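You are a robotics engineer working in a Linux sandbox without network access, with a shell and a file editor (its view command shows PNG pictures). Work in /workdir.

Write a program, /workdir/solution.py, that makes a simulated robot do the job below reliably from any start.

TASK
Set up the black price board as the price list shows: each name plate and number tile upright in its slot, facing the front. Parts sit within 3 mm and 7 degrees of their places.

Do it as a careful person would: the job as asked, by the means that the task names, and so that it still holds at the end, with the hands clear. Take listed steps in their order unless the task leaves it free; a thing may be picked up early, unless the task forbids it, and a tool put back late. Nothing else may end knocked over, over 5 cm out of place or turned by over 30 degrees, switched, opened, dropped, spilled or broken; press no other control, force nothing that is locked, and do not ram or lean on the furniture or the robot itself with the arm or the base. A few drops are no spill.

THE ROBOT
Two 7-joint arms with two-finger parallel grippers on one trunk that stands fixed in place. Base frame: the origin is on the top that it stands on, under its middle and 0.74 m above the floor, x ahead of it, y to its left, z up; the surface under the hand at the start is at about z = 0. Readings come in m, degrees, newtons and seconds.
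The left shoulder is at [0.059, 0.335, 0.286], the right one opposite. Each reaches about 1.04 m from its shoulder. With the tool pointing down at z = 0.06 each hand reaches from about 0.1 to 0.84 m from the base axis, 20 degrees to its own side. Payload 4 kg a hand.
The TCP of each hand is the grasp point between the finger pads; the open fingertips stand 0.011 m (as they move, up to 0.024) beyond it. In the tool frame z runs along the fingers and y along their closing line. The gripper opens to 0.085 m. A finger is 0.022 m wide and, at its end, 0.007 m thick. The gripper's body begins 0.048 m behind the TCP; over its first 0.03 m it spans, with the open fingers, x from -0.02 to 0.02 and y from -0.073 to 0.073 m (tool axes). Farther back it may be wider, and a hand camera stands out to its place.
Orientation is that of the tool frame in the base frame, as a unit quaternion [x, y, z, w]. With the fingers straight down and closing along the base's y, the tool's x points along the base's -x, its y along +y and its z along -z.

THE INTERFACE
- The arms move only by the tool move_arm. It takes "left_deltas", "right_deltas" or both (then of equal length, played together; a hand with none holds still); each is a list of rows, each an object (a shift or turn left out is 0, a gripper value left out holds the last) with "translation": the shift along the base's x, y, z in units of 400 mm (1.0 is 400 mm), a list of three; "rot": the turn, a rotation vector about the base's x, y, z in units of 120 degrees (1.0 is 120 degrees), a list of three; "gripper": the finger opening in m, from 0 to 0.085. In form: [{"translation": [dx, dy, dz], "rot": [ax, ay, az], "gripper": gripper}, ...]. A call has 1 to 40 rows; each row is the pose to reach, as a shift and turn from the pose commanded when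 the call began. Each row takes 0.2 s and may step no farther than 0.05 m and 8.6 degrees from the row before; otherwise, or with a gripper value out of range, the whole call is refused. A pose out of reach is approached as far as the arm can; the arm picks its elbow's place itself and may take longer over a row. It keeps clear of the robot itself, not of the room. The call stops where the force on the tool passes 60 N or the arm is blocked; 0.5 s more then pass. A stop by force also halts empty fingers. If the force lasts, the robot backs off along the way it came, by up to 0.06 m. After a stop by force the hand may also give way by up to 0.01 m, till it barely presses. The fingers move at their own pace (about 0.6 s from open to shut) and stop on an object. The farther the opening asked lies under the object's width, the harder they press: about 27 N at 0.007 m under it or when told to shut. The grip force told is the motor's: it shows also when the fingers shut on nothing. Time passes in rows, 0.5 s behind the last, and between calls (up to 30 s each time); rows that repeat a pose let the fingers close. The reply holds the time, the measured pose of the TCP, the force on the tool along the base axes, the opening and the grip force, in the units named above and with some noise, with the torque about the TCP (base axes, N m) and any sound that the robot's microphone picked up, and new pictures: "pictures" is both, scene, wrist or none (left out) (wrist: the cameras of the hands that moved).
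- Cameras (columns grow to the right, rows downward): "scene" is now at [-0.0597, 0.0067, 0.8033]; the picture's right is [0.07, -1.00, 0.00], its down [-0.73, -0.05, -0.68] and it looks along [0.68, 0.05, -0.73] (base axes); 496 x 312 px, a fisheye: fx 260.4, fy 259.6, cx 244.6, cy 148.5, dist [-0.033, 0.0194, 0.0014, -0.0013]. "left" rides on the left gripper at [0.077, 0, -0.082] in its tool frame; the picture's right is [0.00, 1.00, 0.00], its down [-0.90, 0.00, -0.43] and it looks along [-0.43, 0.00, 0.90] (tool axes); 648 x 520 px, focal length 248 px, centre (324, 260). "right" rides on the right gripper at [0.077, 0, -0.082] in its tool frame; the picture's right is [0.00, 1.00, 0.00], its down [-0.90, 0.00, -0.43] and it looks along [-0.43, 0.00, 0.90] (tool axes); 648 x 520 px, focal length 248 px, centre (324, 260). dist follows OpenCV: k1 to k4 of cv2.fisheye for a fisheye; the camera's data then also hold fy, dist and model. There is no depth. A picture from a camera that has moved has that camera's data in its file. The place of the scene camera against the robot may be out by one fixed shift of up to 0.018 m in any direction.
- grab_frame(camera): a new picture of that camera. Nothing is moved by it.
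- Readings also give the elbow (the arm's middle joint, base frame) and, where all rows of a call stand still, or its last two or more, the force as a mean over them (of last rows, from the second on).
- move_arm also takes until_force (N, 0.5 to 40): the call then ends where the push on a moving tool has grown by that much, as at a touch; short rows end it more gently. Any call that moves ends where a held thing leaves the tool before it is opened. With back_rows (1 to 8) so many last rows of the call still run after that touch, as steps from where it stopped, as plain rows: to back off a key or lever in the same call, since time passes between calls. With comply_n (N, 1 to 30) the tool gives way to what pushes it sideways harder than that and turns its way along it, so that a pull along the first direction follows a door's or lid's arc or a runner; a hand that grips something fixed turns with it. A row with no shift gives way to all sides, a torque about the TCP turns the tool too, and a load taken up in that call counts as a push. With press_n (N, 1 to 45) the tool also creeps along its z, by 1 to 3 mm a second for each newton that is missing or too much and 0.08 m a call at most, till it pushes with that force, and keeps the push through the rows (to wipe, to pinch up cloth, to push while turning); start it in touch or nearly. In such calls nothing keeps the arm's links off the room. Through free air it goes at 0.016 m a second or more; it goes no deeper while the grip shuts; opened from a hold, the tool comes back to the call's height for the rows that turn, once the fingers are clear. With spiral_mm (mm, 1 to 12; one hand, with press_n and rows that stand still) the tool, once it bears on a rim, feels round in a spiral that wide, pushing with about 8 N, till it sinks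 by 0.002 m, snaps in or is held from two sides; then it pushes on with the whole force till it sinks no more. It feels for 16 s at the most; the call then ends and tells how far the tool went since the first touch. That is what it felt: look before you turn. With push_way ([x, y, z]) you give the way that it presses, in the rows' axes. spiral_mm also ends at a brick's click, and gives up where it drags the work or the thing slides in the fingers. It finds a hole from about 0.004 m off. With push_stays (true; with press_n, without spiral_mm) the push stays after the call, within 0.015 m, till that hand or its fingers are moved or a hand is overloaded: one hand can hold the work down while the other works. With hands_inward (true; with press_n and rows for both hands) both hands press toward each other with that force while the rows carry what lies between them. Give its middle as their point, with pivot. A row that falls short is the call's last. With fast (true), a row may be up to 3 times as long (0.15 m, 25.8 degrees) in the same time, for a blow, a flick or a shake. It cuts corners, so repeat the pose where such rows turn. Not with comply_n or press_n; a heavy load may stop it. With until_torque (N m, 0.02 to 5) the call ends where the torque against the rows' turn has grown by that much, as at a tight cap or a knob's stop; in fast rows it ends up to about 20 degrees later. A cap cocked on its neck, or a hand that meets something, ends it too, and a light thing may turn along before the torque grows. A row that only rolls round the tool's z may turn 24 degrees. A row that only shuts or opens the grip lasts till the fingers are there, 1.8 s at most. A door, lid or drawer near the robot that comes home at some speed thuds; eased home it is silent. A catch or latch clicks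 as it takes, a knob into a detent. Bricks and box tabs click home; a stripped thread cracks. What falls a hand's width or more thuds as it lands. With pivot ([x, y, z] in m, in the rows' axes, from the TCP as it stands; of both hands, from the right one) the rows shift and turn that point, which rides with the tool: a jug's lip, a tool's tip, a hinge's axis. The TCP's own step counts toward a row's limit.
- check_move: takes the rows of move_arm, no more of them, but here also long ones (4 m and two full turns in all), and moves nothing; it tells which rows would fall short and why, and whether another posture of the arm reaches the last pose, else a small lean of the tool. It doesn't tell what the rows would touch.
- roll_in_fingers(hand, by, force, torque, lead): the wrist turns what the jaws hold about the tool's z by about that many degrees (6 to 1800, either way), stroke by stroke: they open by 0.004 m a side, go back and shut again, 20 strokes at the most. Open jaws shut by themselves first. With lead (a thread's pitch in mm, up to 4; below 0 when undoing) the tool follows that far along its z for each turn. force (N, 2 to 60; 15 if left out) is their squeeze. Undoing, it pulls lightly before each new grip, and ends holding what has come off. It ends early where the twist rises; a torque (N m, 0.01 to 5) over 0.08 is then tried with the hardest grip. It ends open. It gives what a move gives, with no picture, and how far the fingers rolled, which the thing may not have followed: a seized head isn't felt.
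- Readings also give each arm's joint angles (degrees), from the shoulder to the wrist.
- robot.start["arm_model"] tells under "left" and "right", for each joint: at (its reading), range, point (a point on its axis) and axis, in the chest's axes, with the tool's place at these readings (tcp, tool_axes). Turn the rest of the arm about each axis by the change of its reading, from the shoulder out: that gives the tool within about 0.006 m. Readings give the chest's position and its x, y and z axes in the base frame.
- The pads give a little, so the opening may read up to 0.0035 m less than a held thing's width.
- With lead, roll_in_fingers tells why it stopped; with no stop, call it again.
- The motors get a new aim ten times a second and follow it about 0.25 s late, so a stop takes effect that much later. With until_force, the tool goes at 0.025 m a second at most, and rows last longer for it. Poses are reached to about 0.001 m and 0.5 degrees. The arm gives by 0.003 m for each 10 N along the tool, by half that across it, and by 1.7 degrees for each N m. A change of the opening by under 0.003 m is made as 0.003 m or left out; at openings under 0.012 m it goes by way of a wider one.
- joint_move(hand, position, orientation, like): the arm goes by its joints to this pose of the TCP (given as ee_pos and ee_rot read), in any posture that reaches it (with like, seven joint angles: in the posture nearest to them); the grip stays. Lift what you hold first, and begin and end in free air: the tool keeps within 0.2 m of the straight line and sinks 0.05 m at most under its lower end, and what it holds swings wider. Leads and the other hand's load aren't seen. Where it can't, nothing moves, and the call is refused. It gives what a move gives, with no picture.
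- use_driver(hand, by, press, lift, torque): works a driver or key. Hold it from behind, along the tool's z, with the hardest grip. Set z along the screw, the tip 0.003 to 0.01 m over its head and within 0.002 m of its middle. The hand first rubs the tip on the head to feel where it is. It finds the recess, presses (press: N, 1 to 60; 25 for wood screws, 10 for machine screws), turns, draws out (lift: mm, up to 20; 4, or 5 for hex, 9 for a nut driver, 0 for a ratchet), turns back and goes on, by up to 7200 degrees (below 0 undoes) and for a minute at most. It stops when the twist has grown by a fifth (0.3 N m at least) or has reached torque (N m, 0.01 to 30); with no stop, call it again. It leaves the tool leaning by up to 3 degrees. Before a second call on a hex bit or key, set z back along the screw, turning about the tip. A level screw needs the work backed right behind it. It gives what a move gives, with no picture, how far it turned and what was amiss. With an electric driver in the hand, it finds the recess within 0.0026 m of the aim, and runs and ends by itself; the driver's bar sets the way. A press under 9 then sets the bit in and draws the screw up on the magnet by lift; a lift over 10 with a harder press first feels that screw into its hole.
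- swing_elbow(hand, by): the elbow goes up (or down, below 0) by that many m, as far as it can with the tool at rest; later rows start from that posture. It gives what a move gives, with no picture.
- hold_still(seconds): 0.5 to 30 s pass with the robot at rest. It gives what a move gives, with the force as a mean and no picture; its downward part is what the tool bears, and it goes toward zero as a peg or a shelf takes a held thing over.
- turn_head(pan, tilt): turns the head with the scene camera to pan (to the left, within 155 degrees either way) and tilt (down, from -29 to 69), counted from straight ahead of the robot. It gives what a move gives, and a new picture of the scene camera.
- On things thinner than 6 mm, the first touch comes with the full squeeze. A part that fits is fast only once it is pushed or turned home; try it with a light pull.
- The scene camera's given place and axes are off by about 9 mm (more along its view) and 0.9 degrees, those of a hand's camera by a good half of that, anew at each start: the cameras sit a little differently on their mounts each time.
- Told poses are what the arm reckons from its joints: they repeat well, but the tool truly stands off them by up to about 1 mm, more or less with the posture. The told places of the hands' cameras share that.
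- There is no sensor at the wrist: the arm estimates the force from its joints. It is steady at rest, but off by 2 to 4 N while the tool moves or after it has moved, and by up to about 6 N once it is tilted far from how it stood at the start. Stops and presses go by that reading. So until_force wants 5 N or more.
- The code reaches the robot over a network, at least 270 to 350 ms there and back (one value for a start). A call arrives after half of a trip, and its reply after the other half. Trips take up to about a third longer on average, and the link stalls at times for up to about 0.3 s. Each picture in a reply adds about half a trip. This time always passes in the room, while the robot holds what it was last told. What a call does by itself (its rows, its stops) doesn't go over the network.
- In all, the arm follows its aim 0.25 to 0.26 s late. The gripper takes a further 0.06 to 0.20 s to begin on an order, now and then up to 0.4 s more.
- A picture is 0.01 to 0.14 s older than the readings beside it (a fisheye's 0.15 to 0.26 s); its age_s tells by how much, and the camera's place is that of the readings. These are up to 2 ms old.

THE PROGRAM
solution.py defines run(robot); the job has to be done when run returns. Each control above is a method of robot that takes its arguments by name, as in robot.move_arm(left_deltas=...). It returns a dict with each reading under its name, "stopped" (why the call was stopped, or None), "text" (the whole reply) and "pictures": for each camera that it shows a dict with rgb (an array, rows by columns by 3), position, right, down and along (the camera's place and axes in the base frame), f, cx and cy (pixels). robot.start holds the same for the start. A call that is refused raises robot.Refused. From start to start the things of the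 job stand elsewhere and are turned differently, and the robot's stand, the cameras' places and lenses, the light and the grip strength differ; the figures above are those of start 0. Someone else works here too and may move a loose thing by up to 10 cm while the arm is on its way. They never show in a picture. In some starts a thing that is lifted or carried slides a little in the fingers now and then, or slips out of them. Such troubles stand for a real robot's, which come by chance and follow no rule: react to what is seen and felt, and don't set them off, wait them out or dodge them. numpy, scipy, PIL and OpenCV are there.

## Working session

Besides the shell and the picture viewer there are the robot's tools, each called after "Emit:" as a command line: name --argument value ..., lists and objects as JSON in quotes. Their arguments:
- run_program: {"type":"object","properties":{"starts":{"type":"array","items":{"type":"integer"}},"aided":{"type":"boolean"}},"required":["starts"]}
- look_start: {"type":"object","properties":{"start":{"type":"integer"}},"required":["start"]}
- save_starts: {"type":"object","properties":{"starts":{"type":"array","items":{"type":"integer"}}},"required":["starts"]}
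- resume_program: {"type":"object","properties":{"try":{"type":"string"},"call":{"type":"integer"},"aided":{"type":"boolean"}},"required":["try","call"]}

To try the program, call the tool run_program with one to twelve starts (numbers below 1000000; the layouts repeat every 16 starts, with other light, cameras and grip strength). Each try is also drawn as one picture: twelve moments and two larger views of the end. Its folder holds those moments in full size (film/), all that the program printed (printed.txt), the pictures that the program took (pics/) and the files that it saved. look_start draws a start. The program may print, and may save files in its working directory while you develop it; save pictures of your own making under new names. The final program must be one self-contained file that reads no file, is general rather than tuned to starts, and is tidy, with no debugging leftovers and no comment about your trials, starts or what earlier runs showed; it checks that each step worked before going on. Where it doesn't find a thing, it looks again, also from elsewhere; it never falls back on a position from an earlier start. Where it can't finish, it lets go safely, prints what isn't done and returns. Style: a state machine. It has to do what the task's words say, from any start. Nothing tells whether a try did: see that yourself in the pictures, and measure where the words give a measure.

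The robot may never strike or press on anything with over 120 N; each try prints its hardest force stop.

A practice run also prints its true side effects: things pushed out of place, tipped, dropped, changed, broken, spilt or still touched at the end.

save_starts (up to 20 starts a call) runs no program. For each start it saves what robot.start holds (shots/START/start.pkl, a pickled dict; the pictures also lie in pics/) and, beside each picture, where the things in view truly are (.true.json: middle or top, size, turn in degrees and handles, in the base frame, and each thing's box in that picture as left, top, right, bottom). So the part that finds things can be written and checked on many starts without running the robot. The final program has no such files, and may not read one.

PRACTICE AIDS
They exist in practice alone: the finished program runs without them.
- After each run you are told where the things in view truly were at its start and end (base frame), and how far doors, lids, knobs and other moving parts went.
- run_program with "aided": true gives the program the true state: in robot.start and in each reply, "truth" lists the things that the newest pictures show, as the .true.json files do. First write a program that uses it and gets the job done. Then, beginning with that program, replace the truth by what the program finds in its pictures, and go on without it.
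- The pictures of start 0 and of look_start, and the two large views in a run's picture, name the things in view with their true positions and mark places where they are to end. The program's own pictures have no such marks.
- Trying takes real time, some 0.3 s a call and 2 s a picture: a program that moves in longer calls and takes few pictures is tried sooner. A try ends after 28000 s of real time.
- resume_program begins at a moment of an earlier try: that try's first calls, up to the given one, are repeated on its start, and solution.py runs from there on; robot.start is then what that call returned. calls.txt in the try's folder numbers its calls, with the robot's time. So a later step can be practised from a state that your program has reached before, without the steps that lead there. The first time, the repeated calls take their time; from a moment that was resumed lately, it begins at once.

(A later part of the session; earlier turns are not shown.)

Emit:
look_start --start 11

```text
time_s: 0.0
left_ee_pos: [0.4449, 0.1161, 0.3113]
left_ee_rot: [0.0, 1.0, -0.001, 0.0]
left_contact_force: [0.0, 0.0, 0.0]
left_torque: [0.0, 0.0, 0.0]
left_width: 0.0853
left_gripper_force: 0.0
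left_joint angles: [0.9, 23.6, -42.2, 82.4, 15.8, 80.1, 136.5]
left_elbow: [0.2239, 0.334, 0.6731]
right_ee_pos: [0.4585, -0.2923, 0.3378]
right_ee_rot: [0.0, 1.0, 0.0, 0.001]
right_contact_force: [0.0, 0.0, 0.0]
right_torque: [0.0, 0.0, 0.0]
right_width: 0.0853
right_gripper_force: 0.1
right_joint angles: [-43.3, 32.2, -82.0, 85.2, 31.9, 89.7, 142.6]
right_elbow: [0.2121, -0.4879, 0.645]
chest position: [0.0, -0.0001, 0.2857]
chest axes: [[1.0, 0.0004, 0.0], [-0.0004, 1.0, 0.0], [0.0, 0.0, 1.0]]
head pan, tilt: [-33.2, 50.9]
pictures: runs/002_start11/pics/000_scene.png, runs/002_start11/pics/000_right.png, runs/002_start11/pics/000_left.png
```

View /workdir/runs/002_start11/pics/000_right.png

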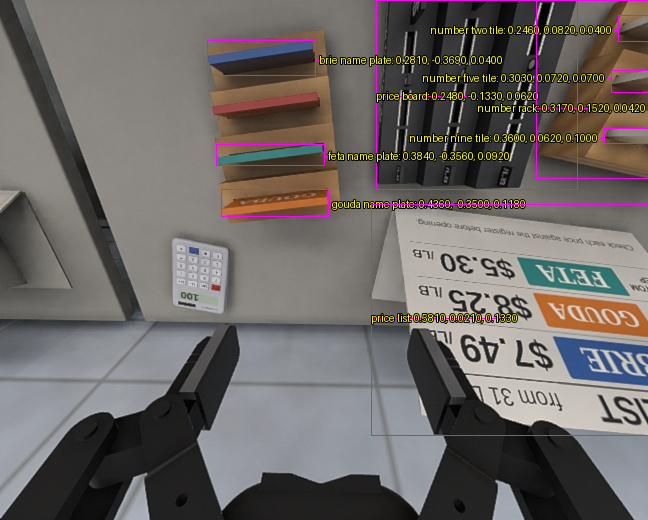

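```bash
cd /workdir; python3 -c "
import cv2,numpy as np
ims=[cv2.imread(f'shots/{i}/pics/000_{c}.png') for i,c in [(0,'right'),(1,'right'),(4,'right'),(5,'right'),(11,'left'),(12,'left')]]
cv2.imwrite('dev/m.png',np.vstack([np.hstack(ims[3*r:3*r+3]) for r in range(2)]))
"
```

```text
(no output)
```

View /workdir/dev/m.png

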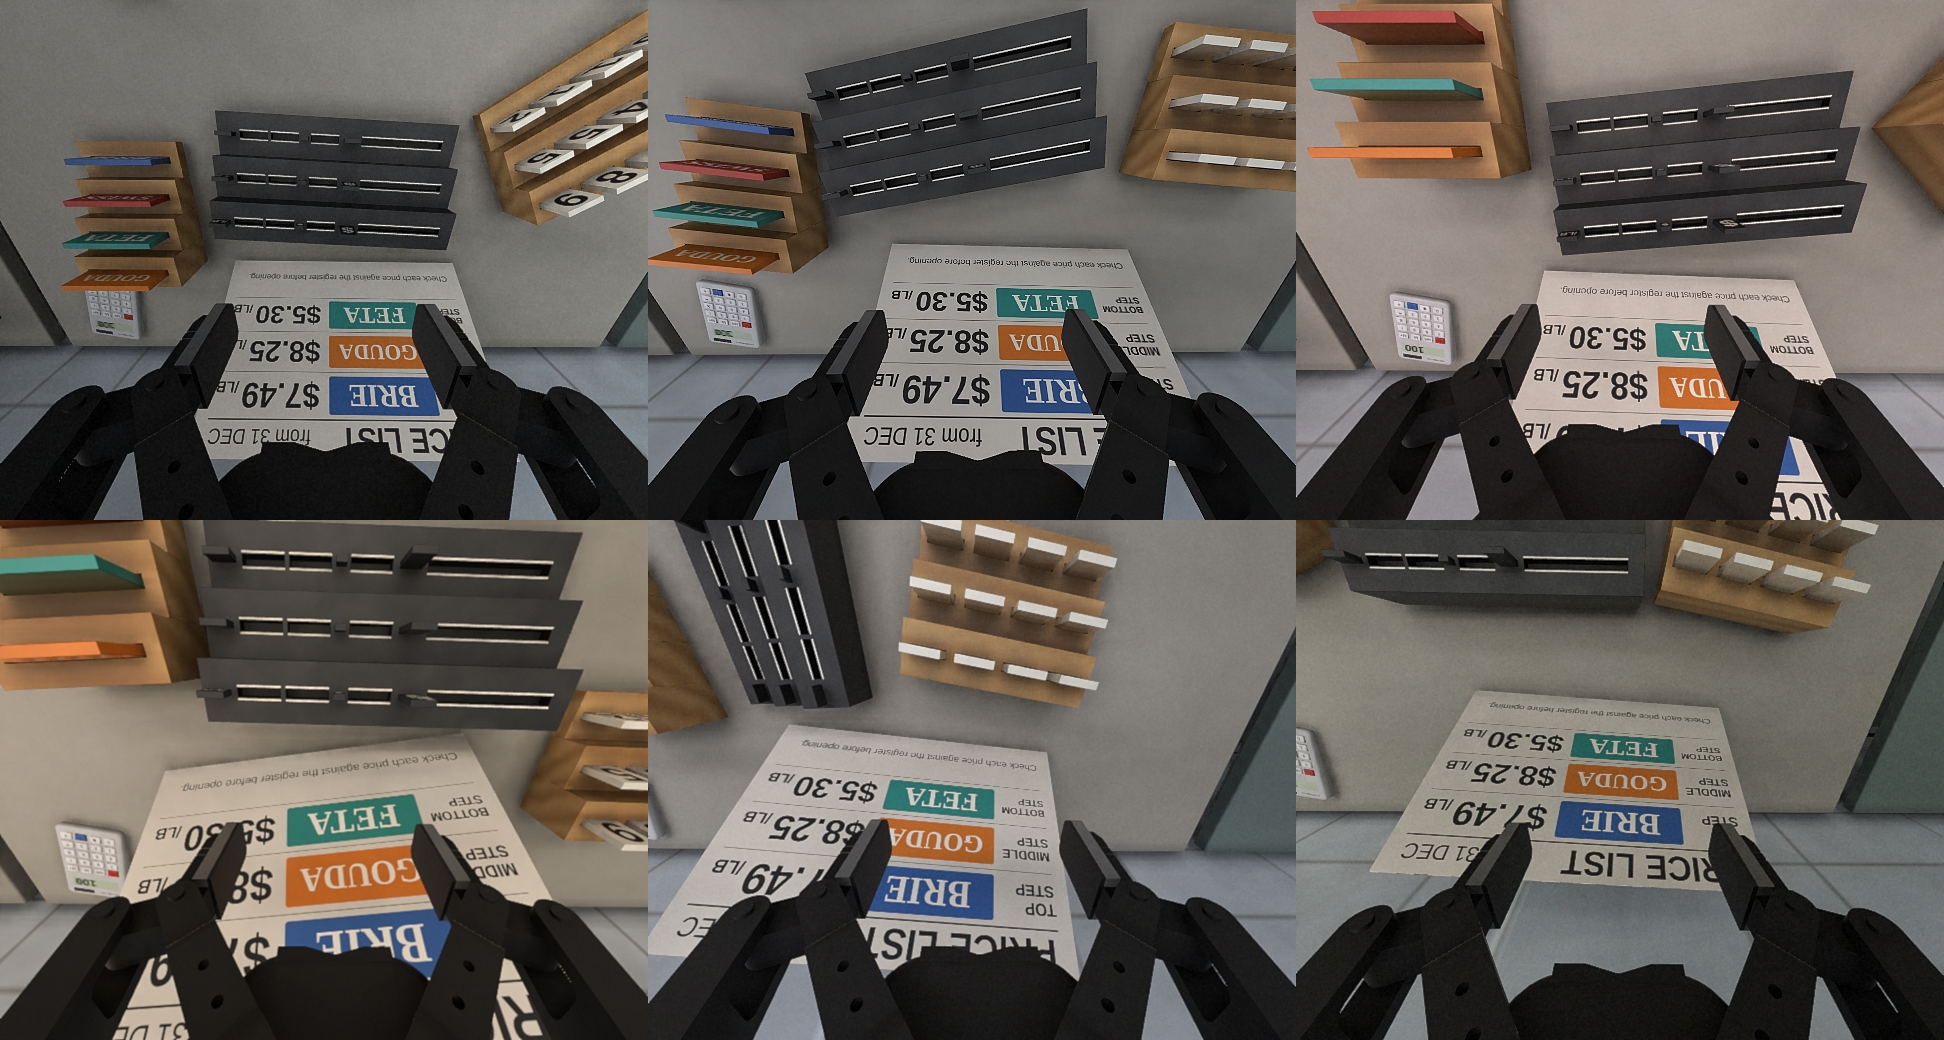

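```bash
cd /workdir; cat > dev/base.py <<'E'
import numpy as np, pickle, os
from scipy.spatial.transform import Rotation as Rot
DOWN=np.diag([-1.,1.,-1.])
def rz(a): return Rot.from_euler('z',a,degrees=True).as_matrix()
def ry(a): return Rot.from_euler('y',a,degrees=True).as_matrix()
def rx(a): return Rot.from_euler('x',a,degrees=True).as_matrix()
class Bot:
    def __init__(s,robot):
        s.r=robot; s.last=robot.start; s.log=[]
        s.cmd={h:s.pose(h) for h in('left','right')}
    def pose(s,h):
        return np.array(s.last[h+'_ee_pos']),Rot.from_quat(s.last[h+'_ee_rot']).as_matrix()
    def go(s,h,p,R=None,grip=None,step=.04,turn=8,hold=0,pics=None,**kw):
        p0,R0=s.cmd[h]; R=R0 if R is None else R; p=np.array(p,float)
        w=Rot.from_matrix(R@R0.T).as_rotvec(degrees=True)
        n=max(1,int(np.ceil(max(np.linalg.norm(p-p0)/step,np.linalg.norm(w)/turn))))
        rows=[dict(translation=list((p-p0)*k/n/.4),rot=list(w*k/n/120)) for k in list(range(1,n+1))+[n]*hold]
        if grip is not None: rows[0]['gripper']=grip
        if pics: kw['pictures']=pics
        s.last=s.r.move_arm(**{h+'_deltas':rows},**kw)
        s.cmd[h]=(p,R)
        if s.last['stopped']:
            print('STOP',s.last['stopped']); s.cmd[h]=s.pose(h)
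        q,Q=s.pose(h)
        print(h,np.round(p,4),'err',np.round((q-p)*1000,1),np.round(Rot.from_matrix(Q@R.T).as_rotvec(degrees=True),2),'F',s.last[h+'_contact_force'],'w',s.last[h+'_width'],s.last[h+'_gripper_force'],s.last[h+'_joint angles'],'t',s.last['time_s'])
        if pics: s.log.append(s.last)
        return s.last
    def save(s): pickle.dump(s.log,open('log.pkl','wb'))
def truth(r,name): return [t for t in r['truth'] if t['name']==name]
E
cat > solution.py <<'E'
import sys,os
print(os.getcwd(), __file__ if '__file__' in globals() else None)
sys.path.insert(0,'/workdir/dev')
from base import *
def run(robot):
    b=Bot(robot)
    print(robot.start['truth'] if 'truth' in robot.start else None)
    b.go('right',[.3,-.5,.4])
    L='left'
    b.go(L,[.33,.1,.36],rz(45)@DOWN)
    b.go(L,[.347,-.07,.25],rz(90)@DOWN,grip=.03,hold=2,pics='wrist')
    print(b.last['text'])
    b.go(L,[.347,-.12,.17],rz(87)@DOWN,hold=2,pics='wrist')
    b.go(L,[.347,.0,.17],rz(87)@DOWN,hold=2,pics='wrist')
    b.go(L,[.35,-.07,.17],rz(20)@DOWN,hold=2,pics='wrist')
    b.go(L,[.28,-.07,.17],rz(20)@ry(-25)@DOWN,hold=2,pics='wrist')
    b.go(L,[.28,.2,.25],rz(32)@DOWN,hold=2)
    b.go(L,[.24,.26,.19],rz(32)@ry(-15)@DOWN,hold=2,pics='wrist')
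    b.go(L,[.271,.276,.19],rz(122)@DOWN,hold=2,pics='both')
    b.save()
E
```

```text
(no output)
```

Emit:
run_program --starts '[0]' --aided true

```text
start 0: the program ran to its end; ended at 27 s after 10 calls; force stops 0; side effects: none; picture: runs/003_start0/film.png
truly, at the start (base frame, m): price board middle [0.347, -0.071, 0.062], turned -93.0 degrees; number zero tile middle [0.179, 0.314, 0.04], turned -58.0 degrees; number two tile middle [0.265, 0.177, 0.04], turned -58.0 degrees; number three tile middle [0.228, 0.345, 0.07], turned -58.0 degrees; number four tile middle [0.256, 0.299, 0.07], turned -58.0 degrees; number five tile middle [0.285, 0.253, 0.07], turned -58.0 degrees; number five tile middle [0.314, 0.208, 0.07], turned -58.0 degrees; number seven tile middle [0.306, 0.33, 0.1], turned -58.0 degrees; number eight tile middle [0.334, 0.284, 0.1], turned -58.0 degrees; number nine tile middle [0.363, 0.238, 0.1], turned -58.0 degrees; feta name plate middle [0.421, -0.387, 0.092], turned -90.0 degrees; gouda name plate middle [0.473, -0.387, 0.118], turned -90.0 degrees; brie name plate middle [0.317, -0.386, 0.04], turned -90.0 degrees; number six tile middle [0.277, 0.376, 0.1], turned -58.0 degrees; number rack middle [0.271, 0.276, 0.042], turned -58.0 degrees; number one tile middle [0.236, 0.222, 0.04], turned -58.0 degrees
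truly, at the end (base frame, m): price board middle [0.347, -0.071, 0.062], turned -93.0 degrees; number zero tile middle [0.179, 0.314, 0.04], turned -58.0 degrees; number two tile middle [0.265, 0.177, 0.04], turned -58.0 degrees; number three tile middle [0.228, 0.345, 0.07], turned -58.0 degrees; number four tile middle [0.256, 0.299, 0.07], turned -58.0 degrees; number five tile middle [0.285, 0.253, 0.07], turned -58.0 degrees; number five tile middle [0.314, 0.208, 0.07], turned -58.0 degrees; number seven tile middle [0.306, 0.33, 0.1], turned -58.0 degrees; number eight tile middle [0.334, 0.284, 0.1], turned -58.0 degrees; number nine tile middle [0.363, 0.238, 0.1], turned -58.0 degrees; feta name plate middle [0.421, -0.387, 0.092], turned -90.0 degrees; gouda name plate middle [0.473, -0.387, 0.118], turned -90.0 degrees; brie name plate middle [0.317, -0.386, 0.04], turned -90.0 degrees; number six tile middle [0.277, 0.376, 0.1], turned -58.0 degrees; number rack middle [0.271, 0.276, 0.042], turned -58.0 degrees; number one tile middle [0.236, 0.222, 0.04], turned -58.0 degrees
: 0, 'foot_top_z': [0.0, 0.084]}, {'name': 'number one tile', 'centre': [0.236, 0.222, 0.04], 'size': [0.04, 0.008, 0.06], 'yaw': -58.0, 'tilt': 0, 'foot_top_z': [0.01, 0.07]}]
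right [ 0.3 -0.5  0.4] err [-0.2  0.6  0.1] [ 0.    0.11 -0.11] F [0.6, -1.2, -1.4] w 0.085 0.0 [69.1, -31.0, 62.7, 93.6, 27.7, 100.5, 175.3] t 4.5
left [0.33 0.1  0.36] err [-0.6 -0.1  0. ] [-0.06 -0.15 -0.08] F [1.1, 0.4, -1.0] w 0.085 0.0 [29.2, 6.0, -12.6, 90.5, 1.4, 83.4, 93.2] t 6.6
left [ 0.347 -0.07   0.25 ] err [-0.2 -0.3 -0.5] [-0.16  0.16 -0.16] F [1.4, 0.1, 0.3] w 0.03 0.1 [49.5, 27.9, -7.3, 80.8, 3.4, 71.6, 33.1] t 9.1
time_s: 9.1
left_ee_pos: [0.3468, -0.0703, 0.2495]
left_ee_rot: [-0.706, 0.708, 0.0, -0.002]
left_contact_force: [1.4, 0.1, 0.3]
left_mean force: [1.76, 0.26, 0.3]
left_torque: [-0.16, 0.13, -0.01]
left_width: 0.03
left_gripper_force: 0.1
left_joint angles: [49.5, 27.9, -7.3, 80.8, 3.4, 71.6, 33.1]
left_elbow: [0.1909, 0.1851, 0.6578]
right_ee_pos: [0.2997, -0.4996, 0.4]
right_ee_rot: [0.0, 1.0, 0.0, 0.0]
right_contact_force: [0.6, -1.2, -1.5]
right_mean force: [0.64, -1.2, -1.47]
right_torque: [0.16, -0.11, -0.08]
right_width: 0.085
right_gripper_force: 0.0
right_joint angles: [69.1, -31.0, 62.7, 93.6, 27.7, 100.5, 175.3]
right_elbow: [-0.0069, -0.531, 0.6491]
left joints allow a turn about the tool's z of: [190.0, -260.0]
chest position: [-0.0, -0.0001, 0.2858]
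chest axes: [[1.0, 0.0, 0.0], [0.0, 1.0, 0.0], [0.0, 0.0, 1.0]]
head pan, tilt: [3.8, 47.1]
left [ 0.347 -0.12   0.17 ] err [ 0.  -0.2 -0.2] [0.   0.   0.08] F [2.3, 1.3, -1.3] w 0.03 0.0 [52.8, 37.4, -7.8, 79.7, 5.3, 63.2, 31.5] t 11.0
left [0.347 0.    0.17 ] err [ 0.  -0.2  0.6] [0.   0.   0.08] F [1.0, -1.0, -0.4] w 0.03 0.1 [42.5, 26.3, -9.0, 100.0, 4.9, 54.1, 39.5] t 13.0
left [ 0.35 -0.07  0.17] err [ 0.2 -0.2  0.4] [ 0.    0.   -0.08] F [1.7, 0.7, 0.4] w 0.03 0.1 [38.5, 34.9, -24.9, 88.0, 16.1, 60.7, 92.7] t 16.1
left [ 0.28 -0.07  0.17] err [ 0.3  0.  -0.5] [0.12 0.03 0.21] F [2.5, -0.2, -1.3] w 0.03 0.1 [67.7, 31.4, -14.5, 98.4, 37.0, 61.9, 58.4] t 18.4
left [0.28 0.2  0.25] err [ 0.  -0.1  0.1] [-0.36  0.02 -0.06] F [1.1, -1.1, -0.4] w 0.03 0.1 [23.3, -3.1, -6.2, 120.8, -0.8, 62.1, 118.9] t 21.3
left [0.24 0.26 0.19] err [ 0.3 -0.8  0. ] [ 0.    0.07 -0.17] F [1.3, -0.7, -0.5] w 0.03 0.0 [27.5, -10.1, -14.1, 141.9, 17.0, 44.8, 94.9] t 23.1
left [0.271 0.276 0.19 ] err [ 0.3 -0.5  0.7] [-0.26  0.01  0.1 ] F [1.9, -1.2, -0.6] w 0.03 0.2 [10.2, -2.6, -3.4, 133.6, -0.4, 49.0, 44.5] t 26.9
```

```bash
cd /workdir; ls -R runs/003_start0 | head -60; head -c 400 runs/003_start0/printed.txt; cat runs/003_start0/calls.txt | cut -c1-200; ls
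```

```text
runs/003_start0:
calls.txt
film
film.png
log.pkl
pics
printed.txt
solution.py

runs/003_start0/film:
00_0s.png
01_0s.png
02_7s.png
03_7s.png
04_13s.png
05_13s.png
06_18s.png
07_18s.png
08_27s.png
09_27s.png
10_27s.png
11_27s.png

runs/003_start0/pics:
000_left.json
000_left.png
000_right.json
000_right.png
000_scene.json
000_scene.png
004_left.json
004_left.png
005_left.json
005_left.png
006_left.json
006_left.png
008_left.json
008_left.png
009_left.json
009_left.png
012_left.json
012_left.png
013_left.json
013_left.png
013_scene.json
013_scene.png
/workdir/runs/003_start0 solution.py
[{'name': 'price board', 'centre': [0.347, -0.071, 0.062], 'size': [0.356, 0.174, 0.124], 'yaw': -93.0, 'tilt': 0, 'foot_top_z': [0.0, 0.124]}, {'name': 'number zero tile', 'centre': [0.179, 0.314, 0.04], 'size': [0.04, 0.008, 0.06], 'yaw': -58.0, 'tilt': 0, 'foot_top_z': [0.01, 0.07]}, {'name': 'number two tile', 'centre': [0.265, 0.177, 0.04], 'size': [0.04, 1 4.5 s move_arm
2 6.6 s move_arm
3 9.1 s move_arm
4 11.0 s move_arm
5 13.0 s move_arm
6 16.1 s move_arm
7 18.4 s move_arm
8 21.3 s move_arm
9 23.1 s move_arm
10 26.9 s move_arm
dev
pics
runs
shots
solution.py
start0
```

```bash
cd /workdir; cat > dev/mont.py <<'E'
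import sys,cv2,numpy as np
def mont(files,out,cols=3,scale=1.0):
    ims=[cv2.imread(f) if isinstance(f,str) else f for f in files]
    H=max(i.shape[0] for i in ims); W=max(i.shape[1] for i in ims)
    ims=[cv2.copyMakeBorder(i,0,H-i.shape[0],0,W-i.shape[1],cv2.BORDER_CONSTANT) for i in ims]
    while len(ims)%cols: ims.append(ims[0]*0)
    m=np.vstack([np.hstack(ims[i:i+cols]) for i in range(0,len(ims),cols)])
    if scale!=1: m=cv2.resize(m,None,fx=scale,fy=scale,interpolation=cv2.INTER_AREA if scale<1 else cv2.INTER_CUBIC)
    cv2.imwrite(out,m)
if __name__=='__main__':
    mont(sys.argv[3:],'/workdir/dev/m.png',int(sys.argv[1]),float(sys.argv[2]))
E
python3 dev/mont.py 3 1 runs/003_start0/pics/0{05,06,08,09,12,13}_left.png
```

```text
(no output)
```

View /workdir/dev/m.png

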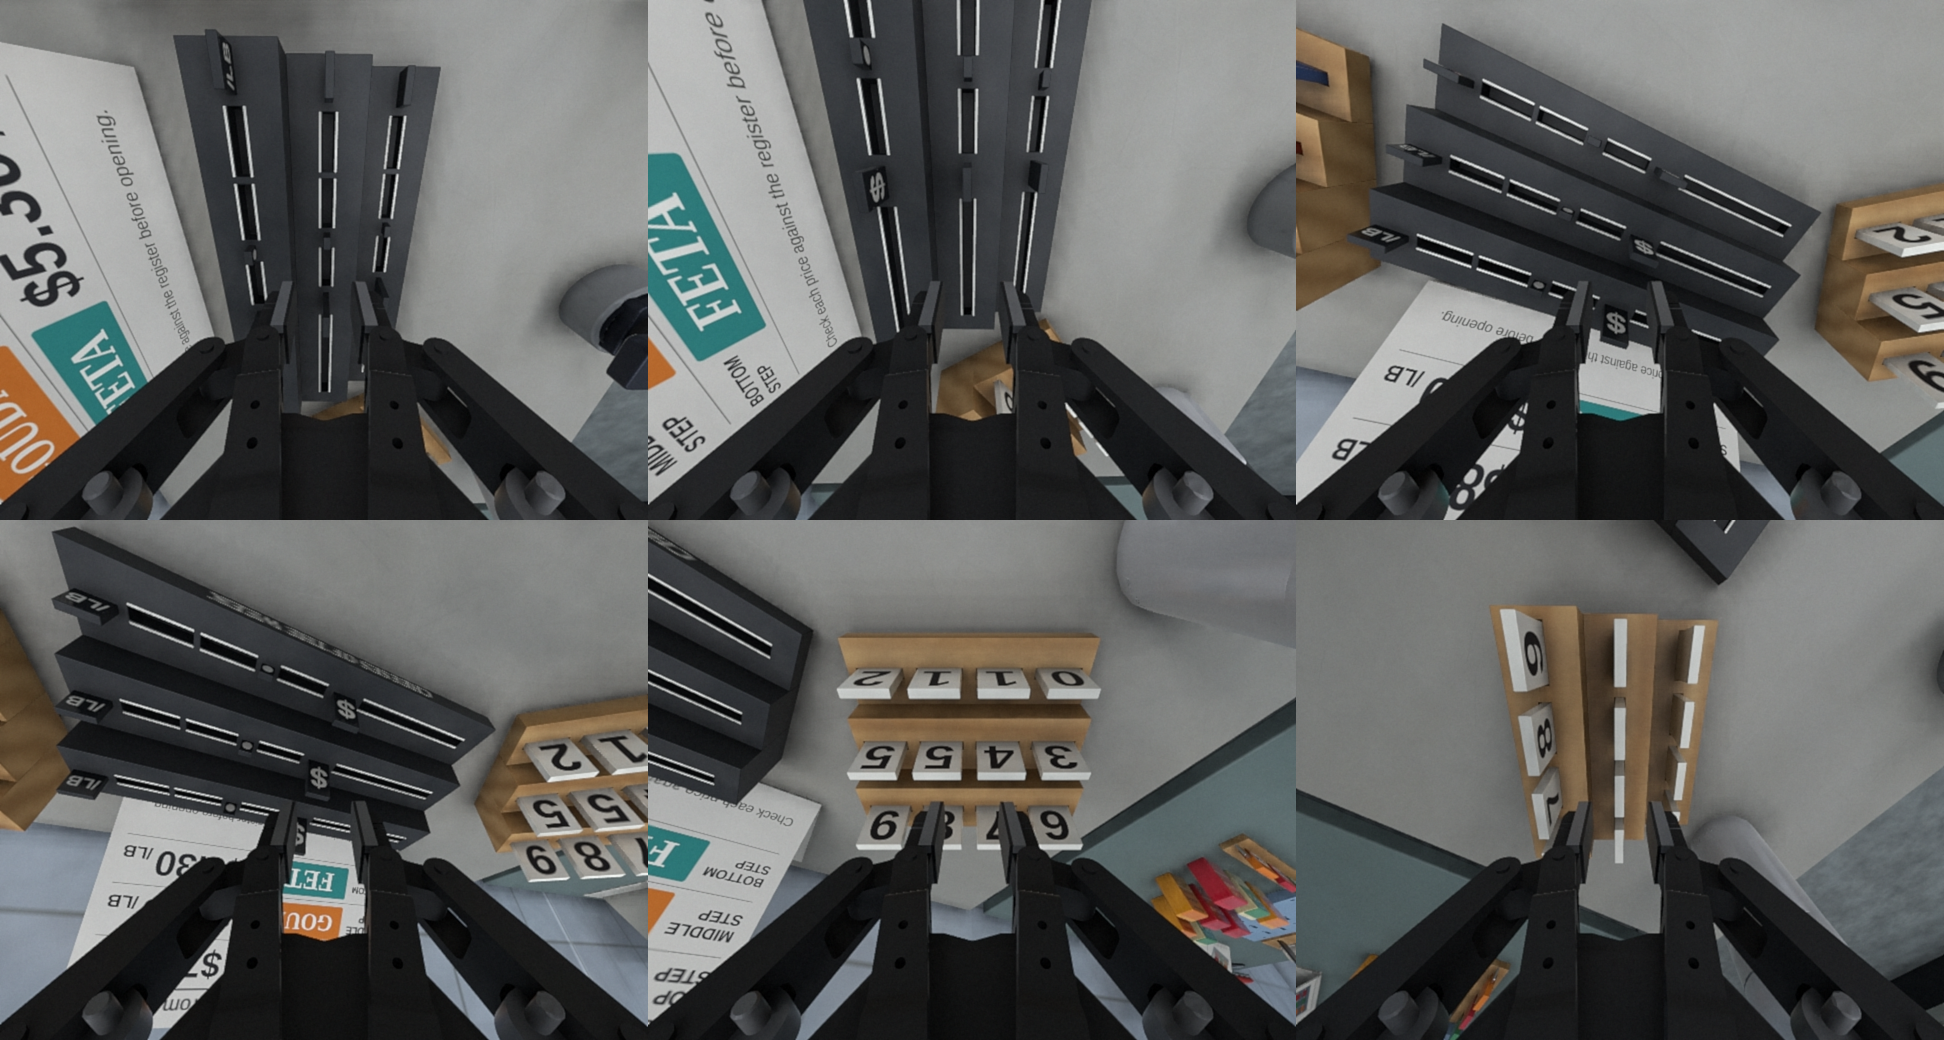

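```bash
cd /workdir; python3 -c "
import cv2,numpy as np
from dev.mont import mont
a=cv2.imread('runs/003_start0/pics/005_left.png')[20:300,165:445]
b=cv2.imread('runs/003_start0/pics/013_left.png')[70:350,170:450]
g=lambda x:(255*(x/255.)**.6).astype(np.uint8)
mont([g(a),b],'dev/m.png',2,3.4)
"
```

```text
(no output)
```

View /workdir/dev/m.png

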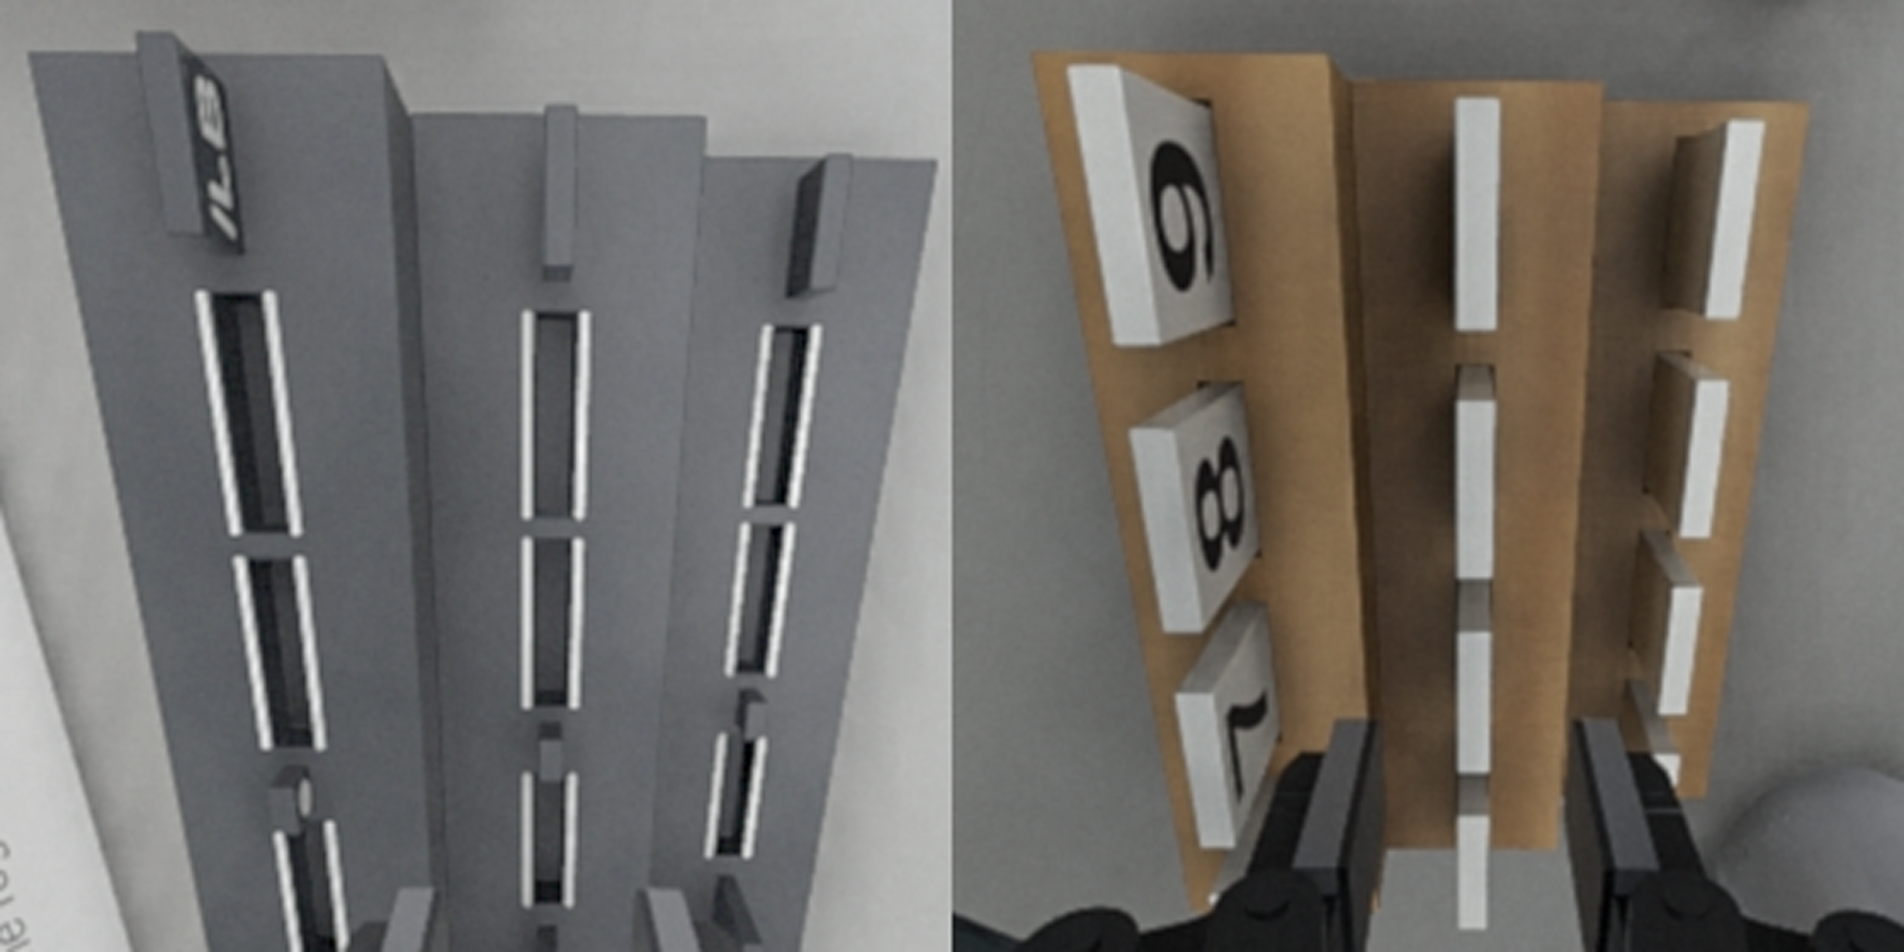

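```bash
cd /workdir; cat > dev/rect.py <<'E'
import pickle,numpy as np,cv2,sys
sys.path.insert(0,'/workdir/dev')
from base import *
from mont import mont
def proj(pic,P):
    d=P-pic['position']; z=d@pic['along']
    return np.stack([pic['cx']+pic['f']*(d@pic['right'])/z,pic['cy']+pic['f']*(d@pic['down'])/z],-1)
def rect(pic,c,yaw,z,xr,yr,res=.0005):
    X,Y=np.meshgrid(np.arange(*xr,res),np.arange(yr[1],yr[0],-res))
    P=np.stack([X,Y,X*0+z],-1)@rz(yaw).T+[c[0],c[1],0]
    uv=proj(pic,P).astype(np.float32)
    return cv2.remap(pic['rgb'][...,::-1],uv[...,0],uv[...,1],cv2.INTER_CUBIC)
if __name__=='__main__':
    L=pickle.load(open('runs/003_start0/log.pkl','rb'))
    pics=[l['pictures']['left'] for l in L]
    c=(.347,-.071)
    for row,y in enumerate([-.058,0,.058]):
        best=[]
        for z in np.arange(.01,.11,.001):
            ims=[rect(p,c,-93,z,(-.18,.18),(y-.02,y+.02)).mean(2) for p in (pics[0],pics[3],pics[4])]
            ims=[np.clip(i-100,0,100) for i in ims]
            best.append((np.mean(ims[0]*ims[1]+ims[1]*ims[2]+ims[0]*ims[2]),z))
        print(row,max(best))
    out=[]
    for p in pics[:5]:
        im=np.vstack([rect(p,c,-93,z,(-.19,.19),(y-.029,y+.029),.0004) for y,z in[(.058,.088),(0,.056),(-.058,.024)]])
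        for x in range(-18,19,2): cv2.putText(im,str(x),(int((x*.01+.19)/.0004)-5,12),0,.35,(0,255,255)); cv2.line(im,(int((x*.01+.19)/.0004),14),(int((x*.01+.19)/.0004),30),(0,255,255))
        out.append(im)
    mont([out[0],out[1],out[2],out[3]],'dev/m.png',2)
E
python3 dev/rect.py
```

```text
0 (np.float64(371.57499807098765), np.float64(0.02099999999999999))
1 (np.float64(342.07299575617276), np.float64(0.047999999999999966))
2 (np.float64(1514.1701909722221), np.float64(0.10899999999999992))
```

View /workdir/dev/m.png

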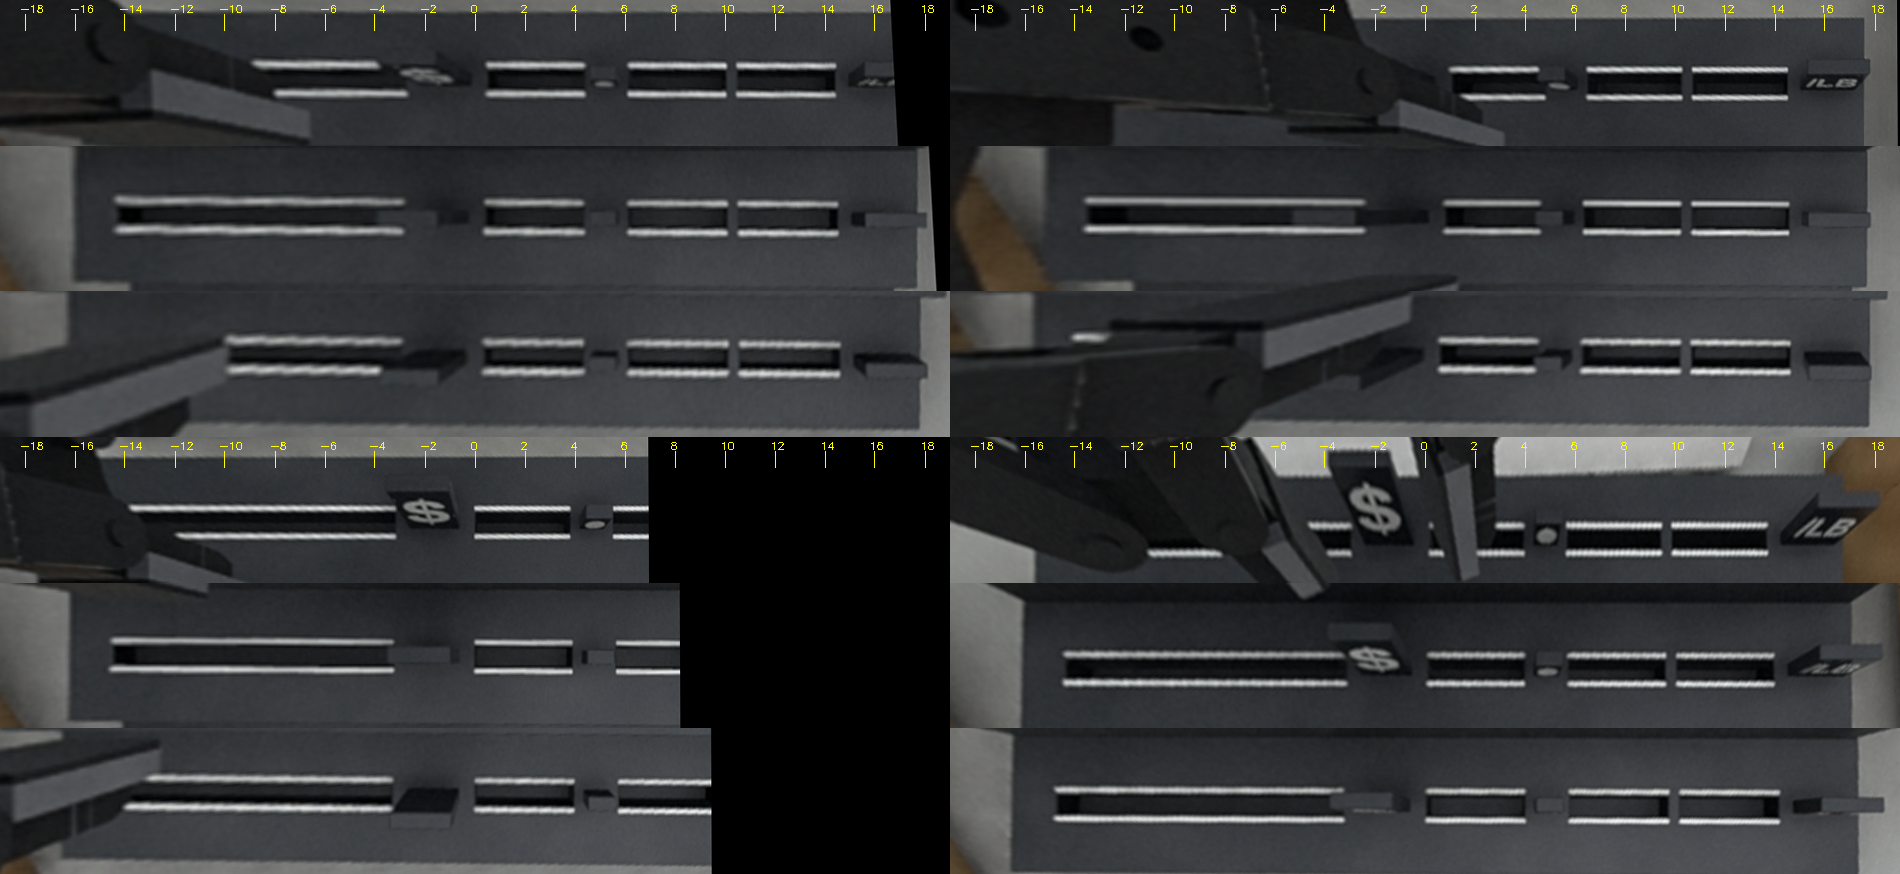

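```bash
cd /workdir; cat > solution.py <<'E'
import sys,os
sys.path.insert(0,'/workdir/dev')
from base import *
def view(b,h,tgt,yaw,lean,dist,side=0):
    R=rz(yaw)@ry(lean)@rx(side)@DOWN
    cam=np.array([.077,0,-.082]); ray=np.array([-.15,0,1.]); ray/=np.linalg.norm(ray)
    p=np.array(tgt)-R@(cam+ray*dist)
    if p[2]<.165: p[2]=.165
    q=b.cmd[h][0].copy()
    b.go(h,p,R,hold=2,pics='wrist')
def run(robot):
    b=Bot(robot)
    b.go('right',[.3,-.55,.4],rz(-60)@DOWN,grip=.024)
    L='left'
    c=np.array([.347,-.071,.05])
    b.go(L,[.36,.2,.40],DOWN,grip=.024,hold=2,pics='wrist')
    for yaw,lean,d,s,off in [(0,0,.3,0,0),(0,-20,.27,0,0),(45,0,.25,0,0),(87,0,.22,0,.08),(87,0,.22,0,-.08),(87,20,.25,0,0),(87,-25,.25,0,0),(135,0,.25,0,0),(180,0,.25,0,0),(225,0,.25,0,0),(267,0,.22,0,.08),(267,0,.22,0,-.08),(180,0,.3,0,0)]:
        view(b,L,c+[0,off,0],yaw,lean,d,s)
    c=np.array([.271,.276,.08])
    for yaw,lean,d,s in [(122,0,.25,0),(122,0,.2,15),(80,0,.22,0),(32,0,.24,0),(32,-15,.24,0),(122,0,.22,0),(212,0,.22,0)]:
        view(b,L,c,yaw,lean,d,s)
    b.go(L,[.3,.5,.4],rz(100)@DOWN)
    H='right'
    b.go(H,[.36,-.3,.40],DOWN,hold=2,pics='wrist')
    c=np.array([.395,-.387,.08])
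    for yaw,lean,d,s in [(0,0,.27,0),(0,-20,.25,0),(-45,0,.24,0),(-90,0,.22,0),(-135,0,.25,0),(-180,0,.25,0),(-270,0,.22,0),(-180,0,.3,0)]:
        view(b,H,c,yaw,lean,d,s)
    c=np.array([.347,-.071,.05])
    for yaw,lean,d,s,off in [(-180,0,.3,0,0),(-273,0,.22,0,0),(-180,0,.24,0,0),(-93,0,.22,0,.08),(-93,0,.22,0,-.08),(-93,-25,.25,0,0),(-45,0,.25,0,0),(0,0,.3,0,0),(0,-20,.27,0,0)]:
        view(b,H,c+[0,off,0],yaw,lean,d,s)
    b.go(H,[.36,-.1,.30],ry(-35)@DOWN,hold=2,pics='wrist')
    print(robot.check_move(right_deltas=[dict(translation=[-.5,-.6,-.6]),dict(translation=[-.5,-.6,-.7])]))
    print(robot.check_move(right_deltas=[dict(translation=[0,0,.1])]))
    b.save()
E
```

```text
(no output)
```

Emit:
run_program --starts '[0]' --aided true

```text
start 0: the program ran to its end; ended at 123 s after 44 calls; force stops 0; side effects: none; picture: runs/004_start0/film.png
truly, at the start (base frame, m): price board middle [0.347, -0.071, 0.062], turned -93.0 degrees; number zero tile middle [0.179, 0.314, 0.04], turned -58.0 degrees; number two tile middle [0.265, 0.177, 0.04], turned -58.0 degrees; number three tile middle [0.228, 0.345, 0.07], turned -58.0 degrees; number four tile middle [0.256, 0.299, 0.07], turned -58.0 degrees; number five tile middle [0.285, 0.253, 0.07], turned -58.0 degrees; number five tile middle [0.314, 0.208, 0.07], turned -58.0 degrees; number seven tile middle [0.306, 0.33, 0.1], turned -58.0 degrees; number eight tile middle [0.334, 0.284, 0.1], turned -58.0 degrees; number nine tile middle [0.363, 0.238, 0.1], turned -58.0 degrees; feta name plate middle [0.421, -0.387, 0.092], turned -90.0 degrees; gouda name plate middle [0.473, -0.387, 0.118], turned -90.0 degrees; brie name plate middle [0.317, -0.386, 0.04],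 turned -90.0 degrees; number six tile middle [0.277, 0.376, 0.1], turned -58.0 degrees; number rack middle [0.271, 0.276, 0.042], turned -58.0 degrees; number one tile middle [0.236, 0.222, 0.04], turned -58.0 degrees
truly, at the end (base frame, m): price board middle [0.347, -0.071, 0.062], turned -93.0 degrees; number zero tile middle [0.179, 0.314, 0.04], turned -58.0 degrees; number two tile middle [0.265, 0.177, 0.04], turned -58.0 degrees; number three tile middle [0.228, 0.345, 0.07], turned -58.0 degrees; number four tile middle [0.256, 0.299, 0.07], turned -58.0 degrees; number five tile middle [0.285, 0.253, 0.07], turned -58.0 degrees; number five tile middle [0.314, 0.208, 0.07], turned -58.0 degrees; number seven tile middle [0.306, 0.33, 0.1], turned -58.0 degrees; number eight tile middle [0.334, 0.284, 0.1], turned -58.0 degrees; number nine tile middle [0.363, 0.238, 0.1], turned -58.0 degrees; feta name plate middle [0.421, -0.387, 0.092], turned -90.0 degrees; gouda name plate middle [0.473, -0.387, 0.118], turned -90.0 degrees; brie name plate middle [0.317, -0.386, 0.04], turned -90.0 degrees; price list middle [0.597, -0.049, 0.133], turned -91.0 degrees; number six tile middle [0.277, 0.376, 0.1], turned -58.0 degrees; swiss name plate middle [0.369, -0.387, 0.066], turned -90.0 degrees
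2, 0.008, 0.06], 'yaw': -90.0, 'tilt': 0, 'foot_top_z': [0.036, 0.096]}], 'pictures': {}}
{'stopped': None, 'text': 'every row is in reach', 'every row is in reach': '', 'truth': [{'name': 'price board', 'centre': [0.347, -0.071, 0.062], 'size': [0.356, 0.174, 0.124], 'yaw': -93.0, 'tilt': 0, 'foot_top_z': [0.0, 0.124]}, {'name': 'number zero tile', 'centre': [0.179, 0.314, 0.04], 'size': [0.04, 0.008, 0.06], 'yaw': -58.0, 'tilt': 0, 'foot_top_z': [0.01, 0.07]}, {'name': 'number two tile', 'centre': [0.265, 0.177, 0.04], 'size': [0.04, 0.008, 0.06], 'yaw': -58.0, 'tilt': 0, 'foot_top_z': [0.01, 0.07]}, {'name': 'number three tile', 'centre': [0.228, 0.345, 0.07], 'size': [0.04, 0.008, 0.06], 'yaw': -58.0, 'tilt': 0, 'foot_top_z': [0.04, 0.1]}, {'name': 'number four tile', 'centre': [0.256, 0.299, 0.07], 'size': [0.04, 0.008, 0.06], 'yaw': -58.0, 'tilt': 0, 'foot_top_z': [0.04, 0.1]}, {'name': 'number five tile', 'centre': [0.285, 0.253, 0.07], 'size': [0.04, 0.008, 0.06], 'yaw': -58.0, 'tilt': 0, 'foot_top_z': [0.04, 0.1]}, {'name': 'number five tile', 'centre': [0.314, 0.208, 0.07], 'size': [0.04, 0.008, 0.06], 'yaw': -58.0, 'tilt': 0, 'foot_top_z': [0.04, 0.1]}, {'name': 'number seven tile', 'centre': [0.306, 0.33, 0.1], 'size': [0.04, 0.008, 0.06], 'yaw': -58.0, 'tilt': 0, 'foot_top_z': [0.07, 0.13]}, {'name': 'number eight tile', 'centre': [0.334, 0.284, 0.1], 'size': [0.04, 0.008, 0.06], 'yaw': -58.0, 'tilt': 0, 'foot_top_z': [0.07, 0.13]}, {'name': 'number nine tile', 'centre': [0.363, 0.238, 0.1], 'size': [0.04, 0.008, 0.06], 'yaw': -58.0, 'tilt': 0, 'foot_top_z': [0.07, 0.13]}, {'name': 'feta name plate', 'centre': [0.421, -0.387, 0.092], 'size': [0.12, 0.008, 0.06], 'yaw': -90.0, 'tilt': 0, 'foot_top_z': [0.062, 0.122]}, {'name': 'gouda name plate', 'centre': [0.473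, -0.387, 0.118], 'size': [0.12, 0.008, 0.06], 'yaw': -90.0, 'tilt': 0, 'foot_top_z': [0.088, 0.148]}, {'name': 'brie name plate', 'centre': [0.317, -0.386, 0.04], 'size': [0.12, 0.008, 0.06], 'yaw': -90.0, 'tilt': 0, 'foot_top_z': [0.01, 0.07]}, {'name': 'price list', 'centre': [0.597, -0.049, 0.133], 'size': [0.42, 0.193, 0.265], 'yaw': -91.0, 'tilt': 0, 'foot_top_z': [0.0, 0.265]}, {'name': 'number six tile', 'centre': [0.277, 0.376, 0.1], 'size': [0.04, 0.008, 0.06], 'yaw': -58.0, 'tilt': 0, 'foot_top_z': [0.07, 0.13]}, {'name': 'swiss name plate', 'centre': [0.369, -0.387, 0.066], 'size': [0.12, 0.008, 0.06], 'yaw': -90.0, 'tilt': 0, 'foot_top_z': [0.036, 0.096]}], 'pictures': {}}
```

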